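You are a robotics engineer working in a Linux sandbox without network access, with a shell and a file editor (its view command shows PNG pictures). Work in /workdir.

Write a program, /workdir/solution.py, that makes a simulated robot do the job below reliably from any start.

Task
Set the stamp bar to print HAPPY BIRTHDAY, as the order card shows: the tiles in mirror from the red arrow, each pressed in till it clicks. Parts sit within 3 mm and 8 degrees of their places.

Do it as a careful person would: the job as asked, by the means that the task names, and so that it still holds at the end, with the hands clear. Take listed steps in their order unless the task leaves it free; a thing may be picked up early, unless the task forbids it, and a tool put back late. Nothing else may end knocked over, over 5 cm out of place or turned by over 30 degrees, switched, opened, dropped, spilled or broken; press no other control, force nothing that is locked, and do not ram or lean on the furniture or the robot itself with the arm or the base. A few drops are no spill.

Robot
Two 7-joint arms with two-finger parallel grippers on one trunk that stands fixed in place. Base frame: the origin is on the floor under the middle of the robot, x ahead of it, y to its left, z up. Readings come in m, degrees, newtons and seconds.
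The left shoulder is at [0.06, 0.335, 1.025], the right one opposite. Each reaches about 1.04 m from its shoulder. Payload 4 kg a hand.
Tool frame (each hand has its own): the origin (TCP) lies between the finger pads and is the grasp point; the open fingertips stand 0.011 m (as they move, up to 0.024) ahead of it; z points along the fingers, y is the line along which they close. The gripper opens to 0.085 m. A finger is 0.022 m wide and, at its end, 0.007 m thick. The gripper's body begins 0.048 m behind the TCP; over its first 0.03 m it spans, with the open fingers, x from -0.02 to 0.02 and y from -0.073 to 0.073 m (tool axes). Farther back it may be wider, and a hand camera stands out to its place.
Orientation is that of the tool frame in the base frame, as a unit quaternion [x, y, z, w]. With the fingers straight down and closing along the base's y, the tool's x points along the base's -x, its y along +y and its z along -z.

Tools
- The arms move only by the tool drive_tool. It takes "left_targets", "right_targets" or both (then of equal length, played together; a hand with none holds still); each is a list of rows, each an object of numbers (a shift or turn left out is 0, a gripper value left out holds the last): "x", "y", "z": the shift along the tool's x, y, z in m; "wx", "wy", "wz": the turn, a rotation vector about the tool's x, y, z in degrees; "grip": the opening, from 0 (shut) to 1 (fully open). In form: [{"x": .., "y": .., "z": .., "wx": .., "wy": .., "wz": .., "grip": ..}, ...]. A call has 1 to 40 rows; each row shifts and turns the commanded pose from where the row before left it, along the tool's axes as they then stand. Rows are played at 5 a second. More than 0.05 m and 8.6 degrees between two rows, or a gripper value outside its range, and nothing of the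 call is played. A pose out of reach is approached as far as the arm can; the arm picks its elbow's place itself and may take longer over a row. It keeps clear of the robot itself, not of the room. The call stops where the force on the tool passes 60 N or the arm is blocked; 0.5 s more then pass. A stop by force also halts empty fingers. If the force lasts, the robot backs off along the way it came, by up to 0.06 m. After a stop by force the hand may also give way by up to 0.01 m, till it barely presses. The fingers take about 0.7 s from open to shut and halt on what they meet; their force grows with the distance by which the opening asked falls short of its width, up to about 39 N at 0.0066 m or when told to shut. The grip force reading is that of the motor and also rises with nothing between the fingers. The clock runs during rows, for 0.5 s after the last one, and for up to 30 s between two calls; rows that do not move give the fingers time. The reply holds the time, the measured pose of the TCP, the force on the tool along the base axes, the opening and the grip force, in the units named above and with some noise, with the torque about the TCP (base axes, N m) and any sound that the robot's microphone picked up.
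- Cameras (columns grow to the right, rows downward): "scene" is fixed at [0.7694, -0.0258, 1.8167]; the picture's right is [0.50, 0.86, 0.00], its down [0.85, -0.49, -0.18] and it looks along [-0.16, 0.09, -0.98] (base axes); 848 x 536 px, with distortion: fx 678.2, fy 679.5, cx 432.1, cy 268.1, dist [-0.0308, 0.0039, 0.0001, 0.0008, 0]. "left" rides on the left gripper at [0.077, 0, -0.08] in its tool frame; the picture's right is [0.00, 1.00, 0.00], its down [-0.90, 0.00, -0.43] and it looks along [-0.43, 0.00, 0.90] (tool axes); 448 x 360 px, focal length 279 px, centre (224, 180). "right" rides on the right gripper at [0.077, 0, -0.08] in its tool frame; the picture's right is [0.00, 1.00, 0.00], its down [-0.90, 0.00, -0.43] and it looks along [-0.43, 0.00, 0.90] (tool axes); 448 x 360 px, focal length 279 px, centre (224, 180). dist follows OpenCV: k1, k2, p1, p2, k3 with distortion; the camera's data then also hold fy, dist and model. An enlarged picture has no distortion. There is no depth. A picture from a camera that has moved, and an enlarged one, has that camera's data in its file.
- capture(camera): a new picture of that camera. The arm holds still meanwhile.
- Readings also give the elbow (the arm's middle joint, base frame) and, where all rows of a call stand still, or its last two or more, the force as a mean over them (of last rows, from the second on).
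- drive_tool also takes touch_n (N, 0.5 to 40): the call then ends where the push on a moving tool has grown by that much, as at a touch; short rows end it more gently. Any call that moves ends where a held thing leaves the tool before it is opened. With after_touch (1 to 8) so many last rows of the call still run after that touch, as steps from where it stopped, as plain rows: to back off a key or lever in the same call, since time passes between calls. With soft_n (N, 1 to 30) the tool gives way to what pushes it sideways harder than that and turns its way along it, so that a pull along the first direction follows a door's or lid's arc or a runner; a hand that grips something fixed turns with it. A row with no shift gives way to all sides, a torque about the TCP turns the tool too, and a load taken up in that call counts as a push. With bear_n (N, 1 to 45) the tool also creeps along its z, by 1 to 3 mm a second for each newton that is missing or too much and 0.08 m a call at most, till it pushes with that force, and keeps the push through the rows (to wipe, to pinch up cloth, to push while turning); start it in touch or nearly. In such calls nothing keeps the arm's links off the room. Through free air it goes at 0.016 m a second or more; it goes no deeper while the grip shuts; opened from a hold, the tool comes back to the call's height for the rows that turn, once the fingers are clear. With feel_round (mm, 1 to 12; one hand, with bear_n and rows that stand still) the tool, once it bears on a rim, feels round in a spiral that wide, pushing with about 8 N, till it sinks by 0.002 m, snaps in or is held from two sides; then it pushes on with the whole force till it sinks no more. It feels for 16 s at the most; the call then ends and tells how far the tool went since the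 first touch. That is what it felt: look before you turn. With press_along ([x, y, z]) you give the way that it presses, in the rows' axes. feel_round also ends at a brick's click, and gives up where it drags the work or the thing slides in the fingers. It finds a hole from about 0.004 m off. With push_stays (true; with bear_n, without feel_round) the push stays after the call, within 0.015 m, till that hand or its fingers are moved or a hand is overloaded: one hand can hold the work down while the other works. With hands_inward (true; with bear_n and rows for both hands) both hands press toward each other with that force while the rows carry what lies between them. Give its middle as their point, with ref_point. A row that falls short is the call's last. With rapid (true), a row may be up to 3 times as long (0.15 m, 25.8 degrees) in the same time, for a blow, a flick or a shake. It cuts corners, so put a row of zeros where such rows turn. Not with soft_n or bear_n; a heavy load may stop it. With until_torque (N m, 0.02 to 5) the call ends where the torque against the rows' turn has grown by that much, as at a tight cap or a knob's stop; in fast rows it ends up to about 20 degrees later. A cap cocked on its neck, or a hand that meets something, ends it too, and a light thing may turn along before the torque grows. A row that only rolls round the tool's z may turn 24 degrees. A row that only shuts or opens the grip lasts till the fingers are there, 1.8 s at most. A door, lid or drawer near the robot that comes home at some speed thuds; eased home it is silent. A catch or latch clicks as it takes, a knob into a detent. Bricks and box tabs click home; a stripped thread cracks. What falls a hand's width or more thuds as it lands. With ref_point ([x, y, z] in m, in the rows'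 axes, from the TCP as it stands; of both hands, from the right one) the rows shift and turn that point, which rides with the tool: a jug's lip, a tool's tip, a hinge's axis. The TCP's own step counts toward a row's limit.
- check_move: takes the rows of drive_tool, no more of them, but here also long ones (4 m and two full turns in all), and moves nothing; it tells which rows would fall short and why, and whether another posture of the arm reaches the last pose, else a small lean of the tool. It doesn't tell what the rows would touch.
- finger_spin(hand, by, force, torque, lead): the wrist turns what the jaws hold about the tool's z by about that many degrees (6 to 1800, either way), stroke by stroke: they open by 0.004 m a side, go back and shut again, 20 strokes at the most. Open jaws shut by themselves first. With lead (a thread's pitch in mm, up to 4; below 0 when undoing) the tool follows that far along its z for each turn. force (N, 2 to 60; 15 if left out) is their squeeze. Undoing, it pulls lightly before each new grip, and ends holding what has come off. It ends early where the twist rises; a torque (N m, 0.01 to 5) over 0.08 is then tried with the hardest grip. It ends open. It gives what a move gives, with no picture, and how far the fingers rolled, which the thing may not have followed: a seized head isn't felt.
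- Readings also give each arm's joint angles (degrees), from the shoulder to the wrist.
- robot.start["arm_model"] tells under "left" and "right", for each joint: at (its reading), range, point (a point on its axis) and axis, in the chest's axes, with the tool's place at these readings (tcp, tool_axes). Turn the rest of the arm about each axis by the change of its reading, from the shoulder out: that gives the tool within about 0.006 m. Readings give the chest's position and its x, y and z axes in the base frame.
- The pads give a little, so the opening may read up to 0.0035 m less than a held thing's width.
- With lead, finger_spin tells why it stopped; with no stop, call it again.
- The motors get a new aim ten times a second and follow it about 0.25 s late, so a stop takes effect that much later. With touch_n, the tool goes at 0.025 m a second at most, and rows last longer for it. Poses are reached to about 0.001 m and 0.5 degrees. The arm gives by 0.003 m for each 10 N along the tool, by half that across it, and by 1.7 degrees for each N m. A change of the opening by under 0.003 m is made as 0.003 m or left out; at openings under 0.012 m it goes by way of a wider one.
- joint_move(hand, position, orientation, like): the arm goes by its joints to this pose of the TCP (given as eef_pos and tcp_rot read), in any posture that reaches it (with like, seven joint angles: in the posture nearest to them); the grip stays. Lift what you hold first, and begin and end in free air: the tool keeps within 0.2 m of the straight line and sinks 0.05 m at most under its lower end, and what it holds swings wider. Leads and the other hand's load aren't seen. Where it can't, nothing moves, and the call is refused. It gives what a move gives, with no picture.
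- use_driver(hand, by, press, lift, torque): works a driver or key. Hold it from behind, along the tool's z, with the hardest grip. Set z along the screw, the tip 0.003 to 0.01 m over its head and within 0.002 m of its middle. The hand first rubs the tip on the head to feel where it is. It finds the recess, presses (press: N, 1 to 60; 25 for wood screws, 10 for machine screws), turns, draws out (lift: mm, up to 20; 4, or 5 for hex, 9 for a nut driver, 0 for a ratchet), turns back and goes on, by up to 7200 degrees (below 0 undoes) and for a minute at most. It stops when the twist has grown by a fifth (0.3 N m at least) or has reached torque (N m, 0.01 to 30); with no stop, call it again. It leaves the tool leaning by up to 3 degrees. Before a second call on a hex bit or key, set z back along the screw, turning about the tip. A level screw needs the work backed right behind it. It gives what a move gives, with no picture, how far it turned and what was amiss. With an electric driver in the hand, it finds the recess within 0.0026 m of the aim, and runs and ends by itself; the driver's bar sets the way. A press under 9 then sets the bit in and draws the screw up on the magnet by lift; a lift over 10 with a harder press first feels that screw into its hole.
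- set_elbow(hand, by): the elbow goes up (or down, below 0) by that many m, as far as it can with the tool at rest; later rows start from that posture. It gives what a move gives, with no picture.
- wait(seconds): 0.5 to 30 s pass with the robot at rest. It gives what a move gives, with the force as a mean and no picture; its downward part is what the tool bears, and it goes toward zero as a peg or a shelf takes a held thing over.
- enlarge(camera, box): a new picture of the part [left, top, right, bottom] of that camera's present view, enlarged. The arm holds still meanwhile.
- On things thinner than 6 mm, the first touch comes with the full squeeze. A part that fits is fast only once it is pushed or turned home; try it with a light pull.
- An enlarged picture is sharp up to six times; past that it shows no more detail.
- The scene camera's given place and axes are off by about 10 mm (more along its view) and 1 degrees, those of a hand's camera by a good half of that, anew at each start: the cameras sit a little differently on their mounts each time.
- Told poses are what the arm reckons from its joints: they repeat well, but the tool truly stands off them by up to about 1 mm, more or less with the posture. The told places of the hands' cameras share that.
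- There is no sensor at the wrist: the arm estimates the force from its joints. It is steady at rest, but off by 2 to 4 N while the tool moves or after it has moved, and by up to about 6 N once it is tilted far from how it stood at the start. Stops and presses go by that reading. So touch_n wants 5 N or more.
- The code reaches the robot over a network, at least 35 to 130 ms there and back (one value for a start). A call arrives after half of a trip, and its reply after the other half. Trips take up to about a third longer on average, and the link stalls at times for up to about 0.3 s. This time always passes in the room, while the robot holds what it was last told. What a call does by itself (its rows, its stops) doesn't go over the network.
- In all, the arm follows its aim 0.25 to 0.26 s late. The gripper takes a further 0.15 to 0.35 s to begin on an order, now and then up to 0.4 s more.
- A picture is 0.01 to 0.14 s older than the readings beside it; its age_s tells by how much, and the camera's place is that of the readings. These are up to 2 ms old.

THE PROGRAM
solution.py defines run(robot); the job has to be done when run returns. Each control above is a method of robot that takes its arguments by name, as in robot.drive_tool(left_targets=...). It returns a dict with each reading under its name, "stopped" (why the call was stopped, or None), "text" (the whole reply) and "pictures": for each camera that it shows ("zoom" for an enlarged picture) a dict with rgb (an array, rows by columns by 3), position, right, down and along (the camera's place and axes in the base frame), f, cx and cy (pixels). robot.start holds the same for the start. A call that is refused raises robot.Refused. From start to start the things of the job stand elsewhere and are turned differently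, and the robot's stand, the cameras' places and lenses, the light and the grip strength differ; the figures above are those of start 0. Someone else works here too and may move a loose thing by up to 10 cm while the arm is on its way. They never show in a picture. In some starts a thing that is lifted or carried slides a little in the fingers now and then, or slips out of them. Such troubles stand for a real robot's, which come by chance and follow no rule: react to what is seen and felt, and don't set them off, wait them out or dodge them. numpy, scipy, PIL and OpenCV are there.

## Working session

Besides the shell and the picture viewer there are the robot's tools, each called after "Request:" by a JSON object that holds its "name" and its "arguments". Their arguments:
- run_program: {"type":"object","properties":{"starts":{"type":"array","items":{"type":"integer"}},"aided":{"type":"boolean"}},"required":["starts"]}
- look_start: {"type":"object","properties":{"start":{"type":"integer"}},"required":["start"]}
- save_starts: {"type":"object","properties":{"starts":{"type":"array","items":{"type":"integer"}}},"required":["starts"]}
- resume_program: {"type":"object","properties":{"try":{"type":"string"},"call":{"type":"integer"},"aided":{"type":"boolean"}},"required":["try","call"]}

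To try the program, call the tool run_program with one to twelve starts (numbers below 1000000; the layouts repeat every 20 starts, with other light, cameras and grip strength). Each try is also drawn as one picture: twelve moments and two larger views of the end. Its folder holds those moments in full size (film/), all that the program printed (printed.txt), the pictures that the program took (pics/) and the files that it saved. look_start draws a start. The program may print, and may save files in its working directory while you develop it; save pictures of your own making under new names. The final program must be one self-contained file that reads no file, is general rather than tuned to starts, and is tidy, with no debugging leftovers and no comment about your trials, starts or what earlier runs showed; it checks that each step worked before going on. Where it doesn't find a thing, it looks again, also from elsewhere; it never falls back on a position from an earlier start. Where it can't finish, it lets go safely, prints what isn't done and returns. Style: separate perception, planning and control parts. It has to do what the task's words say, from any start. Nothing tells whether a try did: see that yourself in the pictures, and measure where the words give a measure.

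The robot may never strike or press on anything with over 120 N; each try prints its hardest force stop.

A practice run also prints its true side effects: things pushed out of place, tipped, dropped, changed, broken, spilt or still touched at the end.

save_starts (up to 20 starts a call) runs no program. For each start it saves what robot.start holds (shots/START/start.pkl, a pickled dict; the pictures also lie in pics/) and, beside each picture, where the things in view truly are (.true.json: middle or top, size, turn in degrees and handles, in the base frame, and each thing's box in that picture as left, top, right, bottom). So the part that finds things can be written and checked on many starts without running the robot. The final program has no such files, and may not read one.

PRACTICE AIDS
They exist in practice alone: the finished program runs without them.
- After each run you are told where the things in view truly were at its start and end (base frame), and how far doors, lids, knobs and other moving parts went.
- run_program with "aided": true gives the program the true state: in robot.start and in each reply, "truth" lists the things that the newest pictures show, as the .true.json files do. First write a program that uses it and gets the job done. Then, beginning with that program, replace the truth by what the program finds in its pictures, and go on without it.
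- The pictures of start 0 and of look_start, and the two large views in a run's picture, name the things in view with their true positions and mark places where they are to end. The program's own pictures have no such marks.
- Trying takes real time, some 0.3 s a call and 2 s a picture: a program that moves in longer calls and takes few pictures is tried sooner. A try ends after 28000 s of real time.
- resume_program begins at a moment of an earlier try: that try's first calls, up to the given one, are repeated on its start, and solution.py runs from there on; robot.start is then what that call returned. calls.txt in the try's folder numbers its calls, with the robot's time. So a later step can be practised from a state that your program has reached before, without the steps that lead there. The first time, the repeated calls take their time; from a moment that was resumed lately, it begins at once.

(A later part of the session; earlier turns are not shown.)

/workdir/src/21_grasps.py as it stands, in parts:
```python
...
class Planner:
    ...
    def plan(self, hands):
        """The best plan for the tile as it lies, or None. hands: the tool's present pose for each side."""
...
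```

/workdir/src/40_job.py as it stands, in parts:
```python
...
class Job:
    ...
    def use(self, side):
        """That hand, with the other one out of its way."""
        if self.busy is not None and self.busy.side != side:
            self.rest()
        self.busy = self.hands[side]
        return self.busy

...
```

```bash
cd /workdir; cat src/20_arm.py src/21_grasps.py
```

```text
# =============================================================================
# Planning: where an arm reaches and where it has room
# =============================================================================

SHOULDER = np.array([0.06, 0.335, 1.025])      # the left one
UPPER_ARM, FOREARM, WRIST_TO_TCP = 0.421, 0.314, 0.310
ROW_SHIFT, ROW_TURN = 0.046, 8.0
TRAVEL_ROOM = 0.020                            # kept on the way, beyond each part's own margin
FAR = 0.03                                     # more room than this is of no interest


def posture(side, tools, swivel=30.0):
    """For tool poses: wrist, elbow, the wrist's bend and its roll. swivel swings the elbow outward."""
    shoulder = SHOULDER * [1.0, side, 1.0]
    wrist = tools[..., :3, 3] - WRIST_TO_TCP * tools[..., :3, 2]
    span = np.linalg.norm(wrist - shoulder, axis=-1, keepdims=True)
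    line = (wrist - shoulder) / span
    up = unit(Z - line * line[..., 2:])
    swing = np.cos(np.radians(swivel)) * up + np.sin(np.radians(swivel)) * side * np.cross(up, line)
    along = np.minimum((span ** 2 + UPPER_ARM ** 2 - FOREARM ** 2) / (2.0 * span), UPPER_ARM)
    elbow = shoulder + along * line + np.sqrt(UPPER_ARM ** 2 - along ** 2) * swing
    x, y, z = np.einsum("...i,...ij->j...", unit(wrist - elbow), tools[..., :3, :3])
    return wrist, elbow, np.degrees(np.arccos(np.clip(z, -1.0, 1.0))), np.degrees(np.arctan2(-y, x))


def tilt_of(tools):
    return np.degrees(np.arccos(np.clip(-tools[..., 2, 2], -1.0, 1.0)))


def strain(side, tools, roll_limit=162.0):
    """A cost that grows as tool poses near the end of the arm's reach; infinite beyond it."""
    wrist, _, bend, roll = posture(side, tools)
    span = np.linalg.norm(wrist - SHOULDER * [1.0, side, 1.0], axis=-1)
    spare = np.stack([(0.728 - span) / 0.035, (span - 0.30) / 0.06, (113.0 - bend) / 8.0, (bend - 18.0) / 20.0,
                      (roll_limit - np.abs(roll)) / 20.0, (wrist[..., 0] - 0.17) / 0.06,
                      (0.45 + side * wrist[..., 1]) / 0.1, (64.0 - tilt_of(tools)) / 5.0])
    return np.where(spare.min(axis=0) > 0.0, 3.0 * (np.clip(1.0 - spare, 0.0, 1.0) ** 2).sum(axis=0), np.inf)


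def bodies_of_hand(opening, held=None):
    """The hand's parts as (pose in the tool's frame, box, rounding, margin wanted); the fingers come first."""
    half = opening / 2.0 / MM
    rows = []
    for way in (1.0, -1.0):
        rows += [([-8.5, way * (half + 2.5), -16], [8.5, way * (half + 4.5), 21], 2.5, 0),
                 ([-7.5, way * half, -20], [7.5, way * (half + 13), 16], 0, 0)]
    rows += [([-15, -half - 33, -50], [15, half + 33, -18], 0, 4),          # knuckles
             ([-20, -68, -95], [20, 68, -48], 0, 6),                        # palm
             ([30, -22, -125], [100, 22, -72], 0, 8),                       # camera
             ([-55, -16, -127], [-30, 16, -78], 0, 8),
             ([30, -47, -171], [76, 47, -137], 0, 8),
             ([0, 0, -290], [0, 0, -115], 42, 8),                           # wrist
             ([0, 0, -310], [0, 0, -310], 56, 8)]
    bodies = [(np.eye(4), np.sort([a, b], axis=0) * MM, rounding * MM, margin * MM) for a, b, rounding, margin in rows]
    return bodies + [(held, box, 0.0, 0.0) for box in (TILE_BODY, TILE_FOOT) if held is not None]


class Obstacles:
    """The table, and points on everything that stands on it."""

    def __init__(self, table, without=None, with_bar=True):
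        known, rough = table.known_points(without, with_bar), table.cloud[table.cloud[:, 2] > table.z + 7 * MM]
        heights = rough[:, 2] - table.z
        rough[heights < 0.016, 2] = np.minimum(rough[heights < 0.016, 2], table.z + 0.012)
        doubt = np.select([heights < 0.016, heights < 0.045], [7 * MM, 4 * MM], 0.0)    # stereo swells low things
        self.points, self.doubt = np.vstack([known, rough]), np.append(np.zeros(len(known)), doubt)
        self.floor, self.tree = table.z, cKDTree(self.points)

    def gaps(self, poses, box, rounding):
        """Least distance to a rounded box at each of the poses, as far as that is of interest."""
        gaps = (poses[:, 2, :3] @ corners(box).T).min(axis=1) + poses[:, 2, 3] - self.floor
        middles = poses[:, :3, :3] @ box.mean(axis=0) + poses[:, :3, 3]
        radius = np.linalg.norm(box[1] - box[0]) / 2.0 + rounding + FAR + 0.01
        for k, near in enumerate(self.tree.query_ball_point(middles, radius)):
            if near:
                local = (self.points[near] - poses[k, :3, 3]) @ poses[k, :3, :3]
                gaps[k] = min(gaps[k], (box_distance(box, local) + self.doubt[near]).min())
        return gaps - rounding

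    def room(self, side, tools, bodies):
        """Least room beyond its margin that any of the bodies or the forearm has, at each tool pose."""
        tools = np.reshape(tools, (-1, 4, 4))
        rooms = [self.gaps(tools @ pose, box, rounding) - margin for pose, box, rounding, margin in bodies]
        for swivel in (10.0, 60.0):
            wrist, elbow, _, _ = posture(side, tools, swivel)
            forearm = wrist + np.linspace(0.1, 1.0, 8)[:, None, None] * (elbow - wrist)
            rooms.append(self.tree.query(forearm, distance_upper_bound=0.1)[0].min(axis=0) - 0.055)
        return np.minimum(np.min(rooms, axis=0), FAR)


def lean_and_yaw(tool):
    """Tool axes as a turn about the vertical, and a lean (a rotation vector) that follows it."""
    lean = unit(np.cross(-Z, tool[:3, 2])) * np.radians(tilt_of(tool))
    upright = rotation(-lean) @ tool[:3, :3]
    return lean, np.degrees(np.arctan2(-upright[1, 0], -upright[0, 0]))


def leg(start, goal, extra_turns=0, fineness=1.0):
    """Tool poses, a row or less apart, along the straight way to the goal."""
    (lean, yaw), (last_lean, last_yaw) = lean_and_yaw(start), lean_and_yaw(goal)
    turn = (last_yaw - yaw + 180.0) % 360.0 - 180.0 + 360.0 * extra_turns
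    shift = goal[:3, 3] - start[:3, 3]
    swing = np.degrees(np.linalg.norm(last_lean - lean))
    sweep = np.sqrt(turn ** 2 + swing ** 2 + abs(turn) * swing * np.linalg.norm(last_lean + lean) / 2.0)
    count = max(1, int(np.ceil(fineness * max(np.linalg.norm(shift) / ROW_SHIFT, sweep / ROW_TURN))))
    return [pose_of(start[:3, 3] + s * shift, rotation(lean + s * (last_lean - lean)) @ fingers_down(yaw + s * turn))
            for s in np.arange(1, count + 1) / count]


def backed(tool, distance):
    return shifted(tool, -distance * tool[:3, 2])


def via_points(start, goal, floor):
    """Ever more roundabout ways: each as the poses before its main leg and those after it."""
    def raised(tool, z):
        return shifted(tool, max(z - tool[2, 3], 0.0) * Z)

    yield [], []
    for height in floor + np.array([0.085, 0.11, 0.14, 0.18, 0.23, 0.28, 0.33]):
        yield [raised(start, height)], [raised(goal, height)]
    chance = np.random.default_rng(0)
    for _ in range(150):
        ends = []
        for tool in (start, goal):
            near = backed(tool, chance.uniform(0.0, 0.1))
            place = near[:3, 3] + chance.uniform([-0.16, -0.12, 0.0], [0.04, 0.12, 0.14])
            ends.append([near, pose_of(place, fingers_down(lean_and_yaw(tool)[1]))][:chance.integers(3)])
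        yield ends[0], ends[1][::-1]


def routes(side, start, roll, goal, obstacles, bodies):
    """Clear ways to the goal, each a list of tool poses a row apart; roll is the wrist's at the start."""
    def path(before, after, turns, fineness):
        stops = [start, *before, *after, goal]
        return [pose for k, (a, b) in enumerate(zip(stops, stops[1:])) if gap_between(a, b) > (1e-6, 1e-3)
                for pose in leg(a, b, turns if k == len(before) else 0, fineness)] or [goal]

    def reachable(tools):
        rolls = np.unwrap([roll, *posture(side, tools)[3]], period=360.0)
        stuck = ~np.isfinite(strain(side, tools, np.inf))
        return (np.abs(rolls).max() < max(172.0, np.abs(rolls[:2]).max() + 4.0) and abs(rolls[-1]) < 180.0
                and not stuck[np.argmin(stuck):].any())

    ends = obstacles.room(side, [start, goal], bodies)
    for before, after in via_points(start, goal, obstacles.floor):
        for turns in (0, -1, 1):
            if reachable(np.array(path(before, after, turns, 1.0))):
                tools = np.array(path(before, after, turns, 3.0))
                apart = np.linalg.norm(tools[:, None, :3, 3] - [start[:3, 3], goal[:3, 3]], axis=2)
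                wanted = np.minimum((ends + 0.2 * apart).min(axis=1) - 1.5 * MM, TRAVEL_ROOM)
                if (obstacles.room(side, tools, bodies) >= wanted).all():
                    yield path(before, after, turns, 1.0)
                break


# =============================================================================
# Planning: how to take a tile and where to put it
# =============================================================================

READY = 0.038                                  # the hand waits this far short of a tile
LIFT = 0.012                                   # a tile is first lifted straight up by this
HOVER = 0.040                                  # and is looked at this far over its place
FINGER_PLAY = 0.009                            # opening beyond a tile's width
PAD_OUTLINE = np.array([[side * x, 0.0, z] for side in (-1, 1)
                        for x, z in [(8.5, 23.5), (10.3, 22.8)] + [(11.0, z) for z in range(21, -6, -2)]]) * MM


@dataclass(eq=False)
class Grasp:
    tool: np.ndarray            # the tool's pose in the tile's frame
    width: float
    cost: float = 0.0

    @property
    def opening(self):
        return self.width + FINGER_PLAY

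    @property
    def bodies(self):
        """The hand's parts with the tile held."""
        return bodies_of_hand(self.width, inverse(self.tool))


@functools.cache
def all_grasps():
    """Grips across the tile's length and width, from all round, at several depths and offsets."""
    grasps = []
    for closing, pitch, depth, offset in itertools.product(
            (Y, -Y, X, -X), range(-180, 180, 10), (2.5, 0.5, -1.5), (0.0, -2.5, 2.5, -4.5, 4.5)):
        along = about(closing, pitch) @ -Z
        tip = TILE_BODY.mean(axis=0) + (depth * along + offset * np.cross(closing, Z)) * MM
        tool = pose_of(tip - FINGERTIP * along, np.column_stack([np.cross(closing, along), closing, along]))
        cost = 0.09 * (2.5 - depth) ** 2 + 0.04 * offset ** 2
        grasps.append(Grasp(tool, 2.0 * np.abs(closing) @ TILE_BODY[1], cost))
    return grasps


def seating_cost(tools, slot, filled, leeway=0.0):
    """Cost of holding a tile so (tool poses in the seat's frame) to set it; infinite if the pads are in the way."""
    pads = np.einsum("nij,pj->npi", tools[:, :3, :3], PAD_OUTLINE) + tools[:, None, :3, 3]
    low_x = np.where(pads[..., 2] < MM, pads[..., 0], 0.0)
    limit = (11.2 if {slot - 1, slot + 1} <= filled else 10.3) * MM + leeway
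    fits = (np.abs(tools[:, 1, 1]) > 0.9) & (pads[..., 2].min(axis=1) > TILE_BODY[0, 2] + 2 * MM - 2 * leeway)
    fits &= (low_x.max(axis=1) < limit) | (slot - 1 not in filled)
    fits &= (low_x.min(axis=1) > -limit) | (slot + 1 not in filled)
    return np.where(fits & (tilt_of(tools) < 36.0), (tilt_of(tools) / 16.0) ** 2, np.inf)


def approach(tool):
    """The poses that the hand passes in taking a tile, or in putting it down."""
    lifted = shifted(tool, LIFT * Z)
    return np.array([tool, backed(tool, READY / 2), backed(tool, READY), lifted, backed(lifted, READY - LIFT)])


def crowding(side, tools, opening, obstacles, for_fingers=None):
    """A cost that grows as the hand comes near other things; infinite if it would strike them."""
    bodies = bodies_of_hand(opening)
    fingers = (for_fingers or obstacles).room(side, tools, bodies[:4]).min()
    rest = obstacles.room(side, tools, bodies[4:]).min()
    if fingers < -1.0 * MM or rest < 0.0:
        return np.inf
    return 4.0 * np.exp(-fingers / (2.5 * MM)) + 6.0 * (1.0 - rest / FAR) ** 3


def effort(side, tools):
    return strain(side, tools) + (tilt_of(tools) / 32.0) ** 2


@dataclass(eq=False)
class Goal:
    """A place for a tile: a slot, or a free spot on the table."""
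    pose: np.ndarray            # in the bar's frame for a slot, else in the base frame
    slot: int = None
    cost: float = 0.0

    def place(self, table):
        return self.pose if self.slot is None else table.bar @ self.pose


@dataclass
class Plan:
    side: float
    grasp: Grasp
    goal: Goal
    cost: float


def slot_goals(slot):
    turns = (0.0, 180.0) if TEXT[slot] in HALF_TURN_ALIKE else (0.0,)
    return [Goal(seat_in_bar(slot) @ pose_of(axes=about(Z, turn)), slot) for turn in turns]


def free_spots(table, tile, count=14):
    """(place, cost) of bare spots that lie between known things, and so are on the table."""
    known, heights = table.known_points(without=tile), table.cloud[:, 2] - table.z
    near = np.vstack([known, table.cloud[heights > 0.0]])
    hull = ConvexHull(near[np.linalg.norm(near - table.bar[:3, 3], axis=1) < 0.5, :2]).equations
    spots = np.array(list(itertools.product(*(np.arange(low, high, 0.012) for low, high in WORK_AREA.T))))
    spots = spots[(spots @ hull[:, :2].T + hull[:, 2] < -0.04).all(axis=1)]

    def distance_to(points):
        return cKDTree(points[:, :2]).query(spots)[0]

    solid = distance_to(np.vstack([known, table.cloud[heights > 0.02]]))
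    high = distance_to(table.cloud[heights > 0.05])
    around = cKDTree(table.cloud[:, :2]).query_ball_point(spots, 0.024)
    costs = (np.clip((0.055 - solid) / 0.015, 0.0, None) ** 2 + np.clip((0.15 - high) / 0.035, 0.0, None) ** 2
             + [np.clip(heights[some] / 0.008 - 0.4, 0.0, 1.0).sum() / 12.0 for some in around]
             + 5.0 * np.linalg.norm(spots - table.bar[:2, 3], axis=1)
             + 30.0 * np.clip(spots[:, 0] - table.bar[0, 3] - 0.1, 0.0, None))
    costs[(solid < 0.033) | (high < 0.06)] = np.inf
    chosen = []
    for k in np.argsort(costs):
        if len(chosen) < count and costs[k] < 12.0 and all(np.linalg.norm(spots[k] - s) > 0.04 for s, _ in chosen):
            chosen.append((spots[k], costs[k]))
    return chosen


def parking_goals(table, tile, slot):
    """Ways to set a tile down so that it is a step nearer to its slot."""
    def resting(spot, axes):
        pose = pose_of([*spot, 0.0], axes)
        return shifted(pose, (table.z - lowest_point(pose)) * Z)

    spots = free_spots(table, tile)
    stances = [(np.eye(3), 8.0)] + [(about(Y, turn), 25.0) for turn in (-90.0, 90.0) if tile.tilt > 100.0]
    goals = [Goal(resting(spot, about(Z, yaw) @ axes), None, cost + extra)
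             for spot, cost in spots for axes, extra in stances for yaw in range(0, 360, 30)]
    if slot is None or not goals:
        return goals
    tools = np.array([g.tool for g in all_grasps() if g.cost < 0.6])
    seating = seating_cost(tools, slot, table.filled)
    tools, seating = tools[np.isfinite(seating)], seating[np.isfinite(seating)]
    poses = np.array([goal.pose for goal in goals])
    onward = np.min([effort(side, poses[:, None] @ tools) + effort(side, table.seat(slot) @ tools) + seating
                     for side in SIDES], axis=(0, 2))
    for goal, cost in zip(goals, onward):
        goal.cost += cost if goal.cost < 25.0 else 0.0
    return [goal for goal in goals if np.isfinite(goal.cost)]


class Planner:
    """Chooses hand, grasp and goal for one tile."""

    def __init__(self, table, tile, slot, barred=()):
        self.table, self.tile, self.slot, self.barred = table, tile, slot, barred
        self.obstacles = Obstacles(table, without=tile)
        self.beside_bar = Obstacles(table, without=tile, with_bar=False)

    def hand_costs(self, side, tools):
        """effort, plus a dear price near poses at which that hand has already failed."""
        costs = effort(side, tools)
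        for other_side, pose in self.barred:
            near = np.linalg.norm(tools[..., :3, 3] - pose[:3, 3], axis=-1) < 0.02
            alike = np.einsum("...ij,ij", tools[..., :3, :3], pose[:3, :3]) > 1.0 + 2.0 * np.cos(np.radians(15.0))
            costs = costs + 12.0 * (near & alike) * (side == other_side)
        return costs

    def placing_costs(self, side, grasps, goals, leeway=0.0):
        """Costs, by grasp and goal, of all but the crowding at the goal."""
        tools = np.array([grasp.tool for grasp in grasps])
        costs = self.hand_costs(side, np.array([goal.place(self.table) for goal in goals]) @ tools[:, None])
        for k, goal in enumerate(goals):
            costs[:, k] += goal.cost
            if goal.slot is not None:
                in_seat = inverse(seat_in_bar(goal.slot)) @ goal.pose @ tools
                costs[:, k] += seating_cost(in_seat, goal.slot, self.table.filled, leeway)
        return costs

    def crowding_at(self, side, grasp, goal):
        tool = goal.place(self.table) @ grasp.tool
        tools = [tool, backed(tool, READY), shifted(tool, HOVER * Z)]
        if not np.isfinite(strain(side, np.array(tools))).all():
            return np.inf
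        return crowding(side, tools, grasp.opening, self.obstacles, None if goal.slot is None else self.beside_bar)

    def cheapest(self, side, grasps, goals, costs, taking, best):
        """The cheapest plan, or best if there is none cheaper; taking gives a grasp's further cost."""
        looked = 0
        for flat in np.argsort(costs, axis=None):
            i, k = np.unravel_index(flat, costs.shape)
            if costs[i, k] >= (best.cost - 0.1 if best else 60.0) or looked > 150:
                break
            cost = costs[i, k] + taking(side, grasps[i])
            if cost < (best.cost if best else np.inf):
                looked += 1
                cost += self.crowding_at(side, grasps[i], goals[k])
                if cost < (best.cost if best else np.inf):
                    best = Plan(side, grasps[i], goals[k], cost)
        return best

    def goal_lists(self):
        if self.slot is not None:
            yield slot_goals(self.slot), 0.0
        yield None, 9.0

    def plan(self, hands):
        """The best plan for the tile as it lies, or None. hands: the tool's present pose for each side."""
        @functools.cache
        def taking(side, grasp):
            tools = approach(self.tile.pose @ grasp.tool)
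            if not np.isfinite(strain(side, tools)).all():
                return np.inf
            return crowding(side, tools, grasp.opening, self.obstacles)

        tools = self.tile.pose @ np.array([grasp.tool for grasp in all_grasps()])
        best = None
        for goals, least in self.goal_lists():
            if best and best.cost < least:
                break
            goals = goals or parking_goals(self.table, self.tile, self.slot)
            for side, present in hands.items():
                costs = self.hand_costs(side, tools) + [grasp.cost for grasp in all_grasps()]
                costs += np.abs(posture(side, tools)[3] - posture(side, present)[3]) / 300.0
                usable = np.nonzero(np.isfinite(costs))[0]
                if len(usable) and goals:
                    grasps = [all_grasps()[i] for i in usable]
                    costs = costs[usable, None] + self.placing_costs(side, grasps, goals)
                    best = self.cheapest(side, grasps, goals, costs, taking, best)
        return best

    def plan_held(self, side, grasp):
        """The best goal for the tile as it is held, or None."""
        best = None
        for goals, least in self.goal_lists():
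            goals = [] if best and best.cost < least else goals or parking_goals(self.table, self.tile, self.slot)
            if goals:
                costs = self.placing_costs(side, [grasp], goals, 2.0 * MM)
                best = self.cheapest(side, [grasp], goals, costs, lambda *_: 0.0, best)
        return best
```

```bash
cd /workdir; cat src/30_control.py src/40_job.py dev/x2.py dev/rec.py dev/lib.py dev/build.py dev/setup0.py
```

```text
# =============================================================================
# Control: the hands
# =============================================================================

class Trouble(Exception):
    """A step did not go as planned; place is where things should be looked at again."""

    def __init__(self, message, place=None):
        super().__init__(message)
        self.place = place


def rows_along(start, path):
    """drive_tool's rows for a list of tool poses."""
    rows = []
    for a, b in zip([start, *path], path):
        step = inverse(a) @ b
        values = [*step[:3, 3], *np.degrees(rotation_vector(step[:3, :3]))]
        rows.append(dict(zip(("x", "y", "z", "wx", "wy", "wz"), map(float, values))))
    return rows


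class Hand:
    """One arm with its gripper and camera."""

    def __init__(self, robot, name):
        self.robot, self.name, self.side = robot, name, SIDES[HANDS.index(name)]
        self.camera = Camera()
        self.note(robot.start)
        first = View(robot.start["pictures"][name], self.camera)
        self.lens, self.focal = inverse(self.pose) @ first.told, first.f

    def note(self, reply):
        def reading(key):
            return reply[f"{self.name}_{key}"]

        self.pose = pose_of(reading("eef_pos"), Rotation.from_quat(reading("tcp_rot")).as_matrix())
        self.opening = reading("grip_width")
        self.squeeze = reading("grip_force")
        self.force = np.array(reading("wrist_force"))
        self.roll = self.side * reading("joint angles")[6]

    def drive(self, rows, **options):
        reply = self.robot.drive_tool(**{f"{self.name}_targets": rows}, **options)
        self.note(reply)
        return reply

    def follow(self, path, opening=None, **options):
        """Goes through the poses, which are a row apart; returns the last reply."""
        while True:
            rows = rows_along(self.pose, path[:40])
            if opening is not None:
                rows[0]["grip"] = opening / FULL_OPENING
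            reply = self.drive(rows, **options)
            if len(path) <= 40 or reply["stopped"]:
                return reply
            path = leg(self.pose, path[40]) + path[41:]

    def go(self, path, opening=None, **options):
        """Like follow, where nothing should be in the way."""
        reply = self.follow(path, opening, **options)
        distance, angle = gap_between(self.pose, path[-1])
        if reply["stopped"] or distance > 0.012 or angle > 5.0:
            raise Trouble(f"the {self.name} hand did not arrive ({reply['stopped'] or 'out of reach'})")

    def move(self, *goals, opening=None, **options):
        """Goes straight from goal to goal."""
        self.go([pose for a, b in zip([self.pose, *goals], goals) for pose in leg(a, b)], opening, **options)

    def can_follow(self, path):
        stride = -(-len(path) // 40)
        rows = rows_along(self.pose, path[::-stride][::-1])
        return "fall short" not in self.robot.check_move(**{f"{self.name}_targets": rows})["text"]

    def grip(self, opening):
        self.drive([{"grip": opening / FULL_OPENING}])

    def view(self, box=(0.0, 0.0, *PICTURE)):
        picture = self.robot.enlarge(camera=self.name, box=[float(edge) for edge in box])["pictures"]["zoom"]
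        view = View(picture, self.camera)
        self.pose = view.told @ inverse(self.lens)
        fingers = bodies_of_hand(self.opening + 1.0 * MM)[:4]
        view.blockers = [(self.pose, grown(box, rounding)) for _, box, rounding, _ in fingers]
        return view

    def aimed_at(self, point, axes, distance):
        """The tool pose with these axes from which the camera sees the point well above the fingers."""
        sight = axes @ self.lens[:3, :3] @ unit(np.array([0.0, -0.2, 1.0]))
        return pose_of(point - distance * sight - axes @ self.lens[:3, 3], axes)

    def zoom_on(self, point, span):
        """An enlarged view that is about span high at the point."""
        local = carry(inverse(self.pose @ self.lens @ self.camera.mount), point)
        half = PICTURE / 2.0 * np.clip(span * self.focal / local[2] / PICTURE[1], 1.0 / 6.0, 1.0)
        middle = np.clip(PICTURE / 2.0 + self.focal * local[:2] / local[2], half, PICTURE - half)
        return self.view([*(middle - half), *(middle + half)])


def move_both(hands, goals, turn=False):
    """Takes both hands straight to their goals at once; with turn, the wrists unwind on the way."""
    legs = []
    for hand, goal in zip(hands, goals):
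        options = [leg(hand.pose, goal, turns) for turns in ((0, -1, 1) if turn else (0,))]
        legs.append(min(options, key=lambda path: abs(
            np.unwrap([hand.roll, *posture(hand.side, np.array(path))[3]], period=360.0)[-1])))
    count = max(map(len, legs))
    rows = [rows_along(hand.pose, path + path[-1:] * (count - len(path))) for hand, path in zip(hands, legs)]
    for own in rows:
        own[0]["grip"] = 1.0
    for first in range(0, count, 40):
        reply = hands[0].robot.drive_tool(left_targets=rows[0][first:first + 40], right_targets=rows[1][first:first + 40])
        for hand in hands:
            hand.note(reply)
        if reply["stopped"]:
            raise Trouble(f"the hands were stopped ({reply['stopped']})")


# =============================================================================
# The job
# =============================================================================

SURVEY_Z = 1.10
STATIONS = [(0.34, 0.40, 10), (0.34, 0.16, 10), (0.52, 0.16, 30), (0.70, 0.16, 25), (0.70, 0.40, 25), (0.52, 0.40, 30)]
SECOND_LOOKS = [([-0.06, 0.0, -0.035], 0.0), ([-0.035, 0.055, -0.035], 1.0), ([-0.035, -0.055, -0.035], 1.0),
                ([-0.06, 0.0, -0.09], 1.5), ([0.0, 0.0, -0.1], 4.0), ([0.03, 0.0, -0.02], 6.0)]


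def rest_pose(side):
    return pose_of([0.33, 0.48 * side, SURVEY_Z], fingers_down(180.0))


class Job:
    def __init__(self, robot):
        self.hands = {side: Hand(robot, name) for side, name in zip(SIDES, HANDS)}
        self.table = Table()
        self.busy = None                       # the hand that is not at rest
        self.barred = []                       # (side, tool pose) of grasps that have failed

    # ---- getting about

    def use(self, side):
        """That hand, with the other one out of its way."""
        if self.busy is not None and self.busy.side != side:
            self.rest()
        self.busy = self.hands[side]
        return self.busy

    def rest(self):
        if self.busy is not None:
            self.travel(self.busy, rest_pose(self.busy.side))
            self.busy = None

    def travel(self, hand, goal, opening=None, held=None, then=(), obstacles=None):
        """Takes the hand to the goal by a clear way. then: poses that it must be able to go on to."""
        obstacles = obstacles or Obstacles(self.table)
        bodies = held.bodies if held else bodies_of_hand(max(hand.opening, opening or 0.0))
        ways = routes(hand.side, hand.pose, hand.roll, goal, obstacles, bodies)
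        for path in itertools.islice(ways, 5):
            if hand.can_follow(path + list(then)):
                return hand.go(path, opening)
        raise Trouble(f"the {hand.name} hand finds no way")

    # ---- the first survey

    def scan(self, shift):
        """Both hands pass over the table; returns their stereo scans, the left hand's and the right's in turn."""
        hands, scans = list(self.hands.values()), []
        for x, y, pitch in STATIONS:
            triplets = [[] for _ in hands]
            for ahead, aside in ((0.0, 0.05), (0.045 if x < 0.6 else -0.045, 0.0), (0.0, 0.0)):
                move_both(hands, [pose_of([x + ahead + shift, hand.side * (y + aside + shift), SURVEY_Z],
                                          fingers_down(180.0, pitch)) for hand in hands])
                for hand, views in zip(hands, triplets):
                    views.append(hand.view())
            scans += [(view, stereo_points(view, partners)) for *partners, view in triplets]
        for k, hand in enumerate(hands):
            hand.camera.learn_cast([view for view, _ in scans[k::2]])
        move_both(hands, [rest_pose(hand.side) for hand in hands])
        return scans

    def survey(self):
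        hands, table = list(self.hands.values()), self.table
        move_both(hands, [pose_of([*hand.pose[:2, 3], SURVEY_Z], hand.pose[:3, :3]) for hand in hands])
        move_both(hands, [rest_pose(hand.side) for hand in hands], turn=True)
        scans = []
        for shift in (0.0, 0.04, -0.02):
            scans += self.scan(shift)
            table.bar = find_bar([view for view, _ in scans if abs(view.eye[1]) < 0.3], table.z - BAR_BOX[0, 2])
            if table.bar is not None:
                break
        else:
            raise Trouble("the stamp bar is nowhere to be seen")
        table.cloud = with_tall_things_filled_in(merge_scans(scans, 0.012), table.z)
        for k, hand in enumerate(hands):
            self.calibrate(self.use(hand.side), [view for view, _ in scans[k::2]])
        self.rest()
        table.z = table.bar[2, 3] + BAR_BOX[0, 2] - 0.5 * MM
        table.cloud = with_tall_things_filled_in(merge_scans(scans, 0.005), table.z)
        table.drop_points(table.bar, BAR_BOX)
        self.find_tiles(scans)

    def find_tiles(self, scans):
        """Goes back to where the scans were taken, for a closer look at each raised pink spot."""
        hands, table, looked = list(self.hands.values()), self.table, np.zeros((0, 3))
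        for pair in reversed(list(zip(scans[::2], scans[1::2]))):
            spots = [table.unexplained(pink_spots(view, table.z)) for view, _ in pair]
            spots = [np.reshape([spot for spot in own if not table.shows_flat(spot)], (-1, 3)) for own in spots]
            spots = [own[(np.linalg.norm(own[:, None] - looked, axis=2) < 0.03).sum(axis=1) < 2] for own in spots]
            if any(map(len, spots)):
                move_both(hands, [view.told @ inverse(hand.lens) for hand, (view, _) in zip(hands, pair)])
                looked = np.vstack([looked, *(self.read_spots(hand, own) for hand, own in zip(hands, spots))])
        move_both(hands, [rest_pose(hand.side) for hand in hands])

    def read_spots(self, hand, spots):
        """Enlarges the spots one by one and notes the tiles at them; returns the places looked at."""
        places, left = [], self.table.unexplained(spots)
        while len(left):
            place = left[np.linalg.norm(left - left[0], axis=1) < 0.03].mean(axis=0)
            places.append(place)
            for tile in tiles_in(hand.zoom_on(place, 0.10), self.table.z):
                known = self.table.tile_at(tile.middle)
                if tile.quality > known.quality if known else not self.table.shows_flat(tile.middle):
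                    self.table.note_tile(tile)
            left = self.table.unexplained(left[1:][np.linalg.norm(left[1:] - place, axis=1) > 0.025])
        return np.reshape(places, (-1, 3))

    def calibrate(self, hand, survey_views):
        """Finds how the hand's camera really sits, from views of the bar and a touch on its top."""
        bar = self.table.bar
        sightings = [sighting for view in survey_views if (sighting := sight_bar(view, bar, True))]
        if sightings:
            bar = calibrate(hand.camera, sightings, bar)
        for yaw, distance in ((180, 0.25), (100, 0.23), (270, 0.25), (330, 0.3), (30, 0.3)):
            if yaw % 300 == 30 and len(sightings) >= 4:
                break
            try:
                self.look_at(hand, carry(bar, SLOT_X[3:11, None] * X), [hand.side * yaw], distance)
            except Trouble:
                continue
            if sighting := sight_bar(hand.view(), bar, not sightings):
                sightings.append(sighting)
                bar = calibrate(hand.camera, sightings, bar)
        if len(sightings) < 3:
            raise Trouble(f"the {hand.name} camera does not see the bar well enough")
        top = self.touch_bar(hand, bar)
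        if sighting := sight_bar(hand.view(), bar, False):
            sightings.append(sighting)
        self.table.bar = calibrate(hand.camera, sightings, bar, top)

    def look_at(self, hand, points, yaws, distance, held=None):
        """Brings the camera to bear on whichever of the points is the easiest, at one of the yaws."""
        obstacles = Obstacles(self.table)
        leans = [np.eye(3)] + [about(about(Z, way) @ X, lean) for way in range(0, 360, 45) for lean in (15, 30)]
        tools = np.array([hand.aimed_at(point, lean @ fingers_down(yaw), distance)
                          for point in points for yaw in yaws for lean in leans])
        slant = tilt_of(tools @ hand.lens)
        costs = effort(hand.side, tools) + (slant / 40.0) ** 2
        costs += np.abs(posture(hand.side, tools)[3] - hand.roll) / 300.0
        for k in np.argsort(costs)[:40]:
            bodies = held.bodies if held else bodies_of_hand(hand.opening)
            if np.isfinite(costs[k]) and obstacles.room(hand.side, tools[k], bodies)[0] > TRAVEL_ROOM:
                return self.travel(hand, tools[k], held=held, obstacles=obstacles)
        raise Trouble(f"the {hand.name} hand has no place to look from")

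    def touch_bar(self, hand, bar):
        """A point of the bar's top, felt with the fingertips on its two rails."""
        width = 2.0 * TILE_BODY[1, 1]
        tools = [bar @ pose_of([x, 0.0, FINGERTIP], fingers_down(yaw)) for x in SLOT_X for yaw in (0.0, 180.0)]
        obstacles = Obstacles(self.table)
        tool = min(tools, key=lambda tool: effort(hand.side, tool) + np.linalg.norm(tool[:3, 3] - bar[:3, 3])
                   + abs(posture(hand.side, tool)[3] - hand.roll) / 300.0
                   + crowding(hand.side, [backed(tool, 0.025)], width, obstacles))
        self.travel(hand, backed(tool, 0.025), opening=width, then=[tool])
        touched = hand.follow(leg(hand.pose, backed(tool, -0.02)), touch_n=6.0)["stopped"]
        top = carry(hand.pose, FINGERTIP * Z)
        hand.move(backed(tool, READY))
        return top if touched else None

    # ---- taking a tile

    def plan(self, tile, slot):
        planner = Planner(self.table, tile, slot if tile.letter else None, self.barred)
        return planner.plan({side: hand.pose for side, hand in self.hands.items()})

    def examine(self, hand, tile, grasp):
        """Looks at the tile from two sides, ending ready to take it; returns it as it is now known."""
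        table, obstacles = self.table, Obstacles(self.table)
        ready = backed(tile.pose @ grasp.tool, READY)
        asides = [(ready @ pose_of(shift), cost) for shift, cost in SECOND_LOOKS]
        aside, _ = min(asides, key=lambda entry: entry[1] + strain(hand.side, entry[0])
                       + crowding(hand.side, [entry[0]], grasp.opening, obstacles))
        self.travel(hand, aside, grasp.opening, obstacles=obstacles)
        first = hand.zoom_on(tile.middle, 0.095)
        guesses = tiles_in(first, table.z)
        self.travel(hand, ready, then=[tile.pose @ grasp.tool], obstacles=obstacles)
        second = hand.zoom_on(tile.middle, 0.085)
        found = triangulated([first, second], guesses, table.z)
        if not any(np.linalg.norm(t.middle - tile.middle) < 0.016 for t in found):
            found = triangulated([first, second], found + [tile] + tiles_in(second, table.z), table.z)
        table.forget(tile)
        for other in found:
            table.note_tile(other)
        seen = table.tile_at(tile.middle)
        if seen is None:
            raise Trouble("the tile is not where it was", tile.middle)
        return seen

    def pick_up(self, hand, tile, grasp):
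        tool = tile.pose @ grasp.tool
        distance, angle = gap_between(hand.pose, backed(tool, READY))
        if distance > 0.02 or angle > 15.0:
            self.travel(hand, backed(tool, READY), grasp.opening, then=[tool])
            seen = settle_tile([hand.zoom_on(tile.middle, 0.085)], tile.pose, tile.letter, slack=(MM,) * 3 + (0.05,) * 3)
            if seen is None or np.linalg.norm(seen.middle - tile.middle) > 4 * MM:
                raise Trouble("the tile is not where it was", tile.middle)
        hand.move(backed(tool, 0.6 * READY), opening=grasp.opening)
        hand.follow(leg(hand.pose, tool), touch_n=10.0)
        if gap_between(hand.pose, tool)[0] > 3 * MM:
            self.barred.append((hand.side, tool))
            raise Trouble("the fingers met something on their way down", tile.middle)
        hand.grip(0.0)
        if abs(hand.opening - grasp.width) > 2.5 * MM:
            raise Trouble(f"the fingers shut to {hand.opening / MM:.1f} mm, not to the tile's width", tile.middle)
        self.table.forget(tile)
        held = Grasp(inverse(tile.pose) @ hand.pose, grasp.width)
        hand.move(*approach(hand.pose)[3:])
        return held


def state(h,tag,ref=None):
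    log(tag,'pos',(h.pose[:3,3]-(ref[:3,3] if ref is not None else 0))*1000,'F',h.force,'w',round(h.opening*1000,1),h.squeeze)
def showg(tag,g):
    p=inverse(g); log(tag,'tile in tool',p[:3,3]*1000,np.degrees(rotation_vector(p[:3,:3]@about(X,180)@about(Z,0 if p[0,0]>0 else 180))))
def run(robot):
    robot=Rec(robot); job=Job(robot); t=time.time(); T=job.table
    try:
        job.survey()
        log('real',time.time()-t,'cpu',time.process_time(),'bar',T.bar[:3,3],T.z,' '.join(f'{x.letter}:{x.quality:.2f}{x.middle.round(3)}t{x.tilt:.0f}' for x in T.tiles))
        for h in job.hands.values(): log(h.camera.mount[:3,3],np.degrees(rotation_vector(h.camera.mount[:3,:3])))
        pickle.dump(dict(bar=T.bar,z=T.z,cloud=T.cloud,tiles=[(x.pose,x.letter,x.quality) for x in T.tiles],cams=[(h.camera.mount,h.camera.cast) for h in job.hands.values()]),open('state.pkl','wb'))
        for slot in range(4):
            c=time.process_time(); plans=[(job.plan(x,slot),x) for x in T.tiles if x.letter==TEXT[slot]]
            plan,tile=min((p for p in plans if p[0]),key=lambda p:p[0].cost)
            log('SLOT',slot,'call',robot.n,plan.side,plan.cost,plan.goal.slot,'cpu',time.process_time()-c)
            h=job.use(plan.side); tile=job.examine(h,tile,plan.grasp); log('seen',tile.letter,tile.quality,tile.middle,tile.tilt)
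            plan=job.plan(tile,slot); showg('plan',plan.grasp.tool); h=job.use(plan.side)
            g=job.pick_up(h,tile,plan.grasp); showg('held',g.tool); state(h,'lifted')
            tool=plan.goal.place(T)@g.tool
            job.travel(h,shifted(tool,HOVER*Z),held=g,then=[tool])
            v=h.zoom_on(carry(h.pose@inverse(g.tool),TILE_MIDDLE),0.06); s=grasp_seen(v,h.pose,g.tool,tile.letter); showg('seen',s); g=Grasp(s,g.width)
            v=h.zoom_on(carry(T.seat(slot),[0,0,-SEATED_Z]),0.13); v.blockers+=[(h.pose@inverse(s),grown(b,MM)) for b in (TILE_BODY,TILE_FOOT,TILE_RELIEF)]
            b,f,sh=fit_bar([v],T.bar,T.filled,(3,2,1.2,.8),(3*MM,3*MM,.3*MM,.003,.003,.005)); log('bar',(b[:3,3]-T.bar[:3,3])*1000,sh,len(f[0].points)); T.bar=b
            tool=plan.goal.place(T)@g.tool
            h.move(shifted(tool,.012*Z)); state(h,'over',tool)
            v=h.zoom_on(carry(h.pose@inverse(g.tool),TILE_MIDDLE),0.06); showg('seen2',grasp_seen(v,h.pose,g.tool,tile.letter)); state(h,'over',tool); log('call',robot.n)
            if slot==0:
                for k in range(27):
                    r=h.drive(rows_along(h.pose,[shifted(h.pose,-MM*Z)])); state(h,f'step{k}',tool)
                    if h.force[2]>48: break
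                h.drive(rows_along(h.pose,[shifted(h.pose,h.force[2]*.0003*Z)])); state(h,'unload',tool)
            elif slot==1:
                h.follow(leg(h.pose,shifted(tool,-.005*Z)),touch_n=6.); state(h,'touch',tool)
                h.drive([{}]*3); state(h,'still',tool)
                h.follow(leg(h.pose,shifted(tool,-.02*Z)),touch_n=40.); state(h,'push',tool)
                h.drive([{}]*3); state(h,'still',tool)
                h.drive(rows_along(h.pose,[shifted(h.pose,h.force[2]*.0003*Z)])); state(h,'unload',tool)
            elif slot==2:
                h.follow(leg(h.pose,shifted(tool,-.005*Z)),touch_n=6.); state(h,'touch',tool)
                h.drive([{}]*8,bear_n=45.); state(h,'bear',tool)
                h.drive([{}]*3); state(h,'still',tool)
            else:
                h.follow(leg(h.pose,shifted(tool,-.005*Z)),touch_n=6.); state(h,'touch',tool)
            v=h.zoom_on(carry(h.pose@inverse(g.tool),TILE_MIDDLE),0.06); s=grasp_seen(v,h.pose,g.tool,tile.letter); showg('seen3',s); log('in bar',(inverse(plan.goal.place(T))@h.pose@inverse(s))[:3,3]*1000)
            h.grip(g.opening); state(h,'open',tool); h.move(backed(h.pose,READY))
            v=h.zoom_on(T.seat(slot)[:3,3],.08)
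            p,f=fit_pose([v],tile_model(tile.letter),plan.goal.place(T),(3,2,1.2,.8),slack=(.05*MM,.05*MM,.01,.05,.05,.05)); log('after',(inverse(plan.goal.place(T))@p)[:3,3]*1000,gap_between(p,plan.goal.place(T))[1])
            T.filled.add(slot)
        job.rest()
    except Exception: log(traceback.format_exc())
    log('real',time.time()-t,'cpu',time.process_time())
# ---- dev recorder
import pickle, time, builtins, traceback
_T=[0.0]
def log(*a):
    with open('log.txt','a') as f: builtins.print(f'[{_T[0]:.0f}]',*a,file=f)
np.set_printoptions(precision=4,suppress=True,linewidth=170)
class Rec:
    def __init__(s,robot):
        s._r=robot; s.start=robot.start; s.Refused=robot.Refused; s.n=0; s.truth=robot.start.get('truth')
        s._save('start',{},robot.start)
    def _save(s,name,kw,r):
        r=dict(r); r['pictures']={k:{**v,'rgb':cv2.imencode('.png',np.asarray(v['rgb']))[1]} for k,v in (r.get('pictures') or {}).items() if k!='scene'}
        with open(f'rec{s.n//150}.pkl','ab') as f: pickle.dump((name,kw,r),f)
    def __getattr__(s,name):
        def call(**kw):
            r=getattr(s._r,name)(**kw); s.n+=1; s._save(name,kw,r); _T[0]=r.get('t',_T[0])
            if r.get('truth'): s.truth=r['truth']
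            if name=='drive_tool':
                extra=[l for l in r['text'].split('\n') if not l.startswith(('left_','right_','chest','t:','truth','left joints','right joints'))]
                if extra: log('  #',s.n,{k:v for k,v in kw.items() if 'targets' not in k},extra)
            if name=='check_move' and 'fall short' in r['text']: log('  #',s.n,r['text'][:260])
            return r
        return call
import glob,sys,pickle,time,os
sys.path.insert(0,'/workdir/dev')
from mont import mont
for f in sorted(glob.glob('/workdir/src/*.py')): exec(compile(open(f).read(),f,'exec'))
np.set_printoptions(precision=4,suppress=True,linewidth=170)
def load_survey(path):
    d=pickle.load(open(path,'rb')); cams={h:Camera() for h in HANDS}; V=[]
    for w in d['views']:
        w['rgb']=cv2.imdecode(w['png'],1); v=View(w,cams[w['hand']]); v.tag=w['tag']; v.hand=w['hand']; v.truth=w.get('truth'); V.append(v)
    for h in HANDS: cams[h].learn_cast([v for v in V if v.hand==h and v.tag=='ref'])
    return d,cams,V
def draw(view,items,scale=1):
    im=cv2.resize(np.ascontiguousarray(view.rgb[...,::-1]),None,fx=scale,fy=scale)
    for model,pose,txt in items:
        e=model(carry(inverse(pose),view.eye)).moved(pose)
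        for p,k in zip((view.project(e.points)+.5)*scale-.5,e.kind):
            if abs(p).max()<5000: cv2.circle(im,tuple(np.round(p*16).astype(int)),10,[(0,255,0),(0,255,255),(255,100,0)][k],-1,cv2.LINE_AA,4)
        if txt: cv2.putText(im,txt,tuple(np.clip((view.project(pose[:3,3])*scale+[-50,-60]).astype(int),14,[300*scale,350*scale])),0,.6,(255,255,0),2)
    return im
def yaw_of(p): return np.degrees(np.arctan2(p[1,0],p[0,0]))
def load_rec(run):
    out=[]
    for f in sorted(glob.glob(run+'/rec*.pkl'),key=lambda f:int(f.split('rec')[-1][:-4])):
        with open(f,'rb') as fh:
            while True:
                try: out.append(pickle.load(fh))
                except EOFError: break
    return out
def decoded(r):
    r=dict(r); r['pictures']={k:{**v,'rgb':cv2.imdecode(v['rgb'],1)} for k,v in r['pictures'].items()}; return r
class Done(BaseException): pass
class Replay:
    class Refused(Exception): pass
    def __init__(s,run,stop=10**9): s.rec=load_rec(run); s.start=decoded(s.rec[0][2]); s.n=0; s.stop=stop
    def __getattr__(s,name):
        def call(**kw):
            if s.n+1>=min(len(s.rec),s.stop+1): raise Done('end')
            if s.rec[s.n+1][0]!=name: raise Done(f'diverged at {s.n+1}: {name} vs {s.rec[s.n+1][0]}')
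            s.n+=1; return decoded(s.rec[s.n][2])
        return call
def views_of(run,cams=None):
    """{call number: View}; fresh cameras unless given"""
    cams=cams or {h:Camera() for h in HANDS}; V={}
    for n,(name,kw,r) in enumerate(load_rec(run)):
        if name=='enlarge':
            v=View(decoded(r)['pictures']['zoom'],cams[kw['camera']]); v.hand=kw['camera']; v.n=n; v.truth=r.get('truth'); v.wide=v.f<300; V[n]=v
    return cams,V
def map_of(T,lo=(.44,-.42),hi=(.88,.58),px=1700,zmax=.03,marks=()):
    im=np.zeros((int((hi[0]-lo[0])*px),int((hi[1]-lo[1])*px),3),np.uint8)
    uv=lambda p:(int((hi[1]-p[1])*px),int((hi[0]-p[0])*px))
    P=T.cloud[T.cloud[:,2]>T.z+.004]; P=P[np.argsort(P[:,2])]
    col=cv2.applyColorMap(np.clip((P[:,2]-T.z)/zmax*255,0,255).astype(np.uint8)[:,None],cv2.COLORMAP_JET)[:,0]
    for p,c in zip(P,col): cv2.circle(im,uv(p),1,tuple(int(x) for x in c),-1)
    for t in T.tiles+T.set_tiles():
        cv2.polylines(im,[cv2.convexHull(np.array([uv(p) for p in carry(t.pose,TILE_CORNERS)]))],True,(255,255,255),1); cv2.putText(im,t.letter or '?',tuple(np.array(uv(t.middle))+[-5,5]),0,.5,(255,255,255),1)
    cv2.polylines(im,[cv2.convexHull(np.array([uv(p) for p in carry(T.bar,corners(BAR_BOX))]))],True,(255,255,255),1)
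    for m in marks: cv2.circle(im,uv(m),6,(255,0,255),1)
    return im
"""build.py [extra.py ...]: src/*.py (+ dev extras) -> solution.py"""
import glob,sys
s=''.join(open(f).read() for f in sorted(glob.glob('/workdir/src/*.py')))
for f in sys.argv[1:]: s+='\n'+open(f).read()
open('/workdir/solution.py','w').write(s.rstrip()+'\n')
compile(s,'solution.py','exec'); print(len(s.split('\n')),'lines')
exec(open('/workdir/dev/lib.py').read())
cams,V=views_of('runs/006_start0')
S,C=pickle.load(open('/tmp/scans.pkl','rb'))
for h in HANDS: cams[h].mount,cams[h].cast=C[h]
scans=[(V[n],p) for n,p in S]
st=pickle.load(open('runs/006_start0/state.pkl','rb'))
T=Table(.76,pose_of([.65,.08,.779],about(Z,-90)),cloud=with_tall_things_filled_in(merge_scans(scans,.005),.76)); T.drop_points(T.bar,BAR_BOX)
tr=[(.596,.119,65,2),(.562,.525,-175,0),(.68,-.307,17,0),(.526,-.325,17,0),(.72,-.189,149,0),(.804,-.148,66,0),(.732,.479,69,0),(.73,.245,-132,0),(.486,-.089,100,0),(.708,-.041,162,0),(.492,.284,-114,0),(.738,.365,yaw_of([p for p,l,q in st['tiles'] if l=='D'][0]),0),(.587,.165,-115,2),(.487,-.239,-45,0)]
for (x,y,a,z),l in zip(tr,TEXT): T.note_tile(Tile(pose_of([x,y,.78+z*MM],about(Z,a)),l,1))
```

View /workdir/start0/pics/000_scene.png

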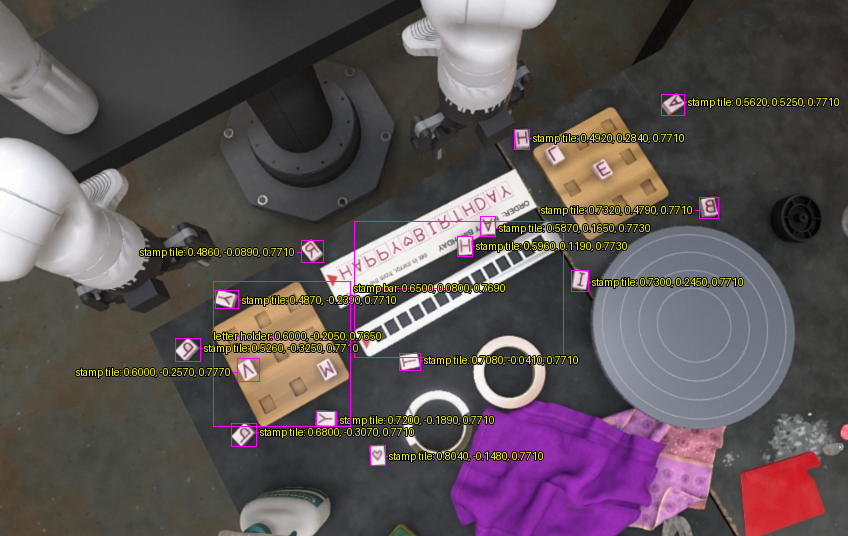

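```bash
cd /workdir; python - <<'E'
s=open('dev/x2.py').read()
s=s.replace("for slot in range(4):\n","exp=-1\n        for slot in range(14):\n            if exp==3: break\n")
s=s.replace("            h=job.use(plan.side); tile=job.examine","            if plan.goal.slot is None: continue\n            h=job.use(plan.side); tile=job.examine")
s=s.replace("h=job.use(plan.side)\n            g=","h=job.use(plan.side)\n            if plan.goal.slot is None: continue\n            exp+=1\n            g=")
s=s.replace("if slot==0","if exp==0").replace("elif slot==1","elif exp==1").replace("elif slot==2","elif exp==2")
open('dev/x2.py','w').write(s)
E
python dev/build.py dev/rec.py dev/x2.py; ls /tmp/scans.pkl; ls runs
```

```text
1909 lines
/tmp/scans.pkl
002_start0
003_start0
004_start0
005_start17
005_start3
006_start0
```

Request:
{"name": "run_program", "arguments": {"starts": [0], "aided": true}}

```text
start 0: the program ran to its end; ended at 225 s after 272 calls; force stops 0; side effects: none; picture: runs/007_start0/film.png
truly, at the start (base frame, m): stamp bar middle [0.65, 0.08, 0.769], turned -90.0 degrees; stamp tile middle [0.596, 0.119, 0.773], turned 65.0 degrees; stamp tile middle [0.562, 0.525, 0.771], turned -175.0 degrees; stamp tile middle [0.68, -0.307, 0.771], turned 17.0 degrees; stamp tile middle [0.526, -0.325, 0.771], turned 17.0 degrees; stamp tile middle [0.72, -0.189, 0.771], turned 149.0 degrees; stamp tile middle [0.804, -0.148, 0.771], turned 66.0 degrees; stamp tile middle [0.732, 0.479, 0.771], turned 69.0 degrees; stamp tile middle [0.73, 0.245, 0.771], turned -132.0 degrees; stamp tile middle [0.486, -0.089, 0.771], turned 100.0 degrees; stamp tile middle [0.708, -0.041, 0.771], turned 162.0 degrees; stamp tile middle [0.492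, 0.284, 0.771], turned -114.0 degrees; stamp tile middle [0.587, 0.165, 0.773], turned -115.0 degrees; stamp tile middle [0.487, -0.239, 0.771], turned -45.0 degrees; stamp tile middle [0.6, -0.257, 0.777], turned -90.0 degrees; letter holder middle [0.6, -0.205, 0.765], turned -90.0 degrees
truly, at the end (base frame, m): stamp bar middle [0.65, 0.081, 0.769], turned -90.0 degrees; stamp tile middle [0.596, 0.119, 0.773], turned 65.0 degrees; stamp tile middle [0.651, -0.038, 0.783], turned -90.0 degrees; stamp tile middle [0.68, -0.307, 0.771], turned 17.0 degrees; stamp tile middle [0.65, -0.016, 0.788], turned -90.0 degrees; stamp tile middle [0.72, -0.189, 0.771], turned 149.0 degrees; stamp tile middle [0.804, -0.148, 0.771], turned 66.0 degrees; stamp tile middle [0.732, 0.479, 0.771], turned 69.0 degrees; stamp tile middle [0.73, 0.245, 0.771], turned -132.0 degrees; stamp tile middle [0.486, -0.089, 0.771], turned 100.0 degrees; stamp tile middle [0.708, -0.041, 0.771], turned 162.0 degrees; stamp tile middle [0.65, -0.06, 0.785], turned 90.0 degrees; stamp tile middle [0.587, 0.165, 0.773], turned -115.0 degrees; stamp tile middle [0.487, -0.239, 0.771], turned -45.0 degrees; order card middle [0.555, 0.08, 0.761], turned -92.0 degrees; stamp tile middle [0.658, -0.153, 0.777], turned -90.0 degrees
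truly, parts that move: spray bottle trigger turns from 0 (shut) to 20 (open) degrees: -0 at the start, -0 to -0 on the way, -0 at the end; turntable plate turns from 0 (shut) to 360 (open) degrees: -0 at the start, -0 to -0 on the way, -0 at the end
```

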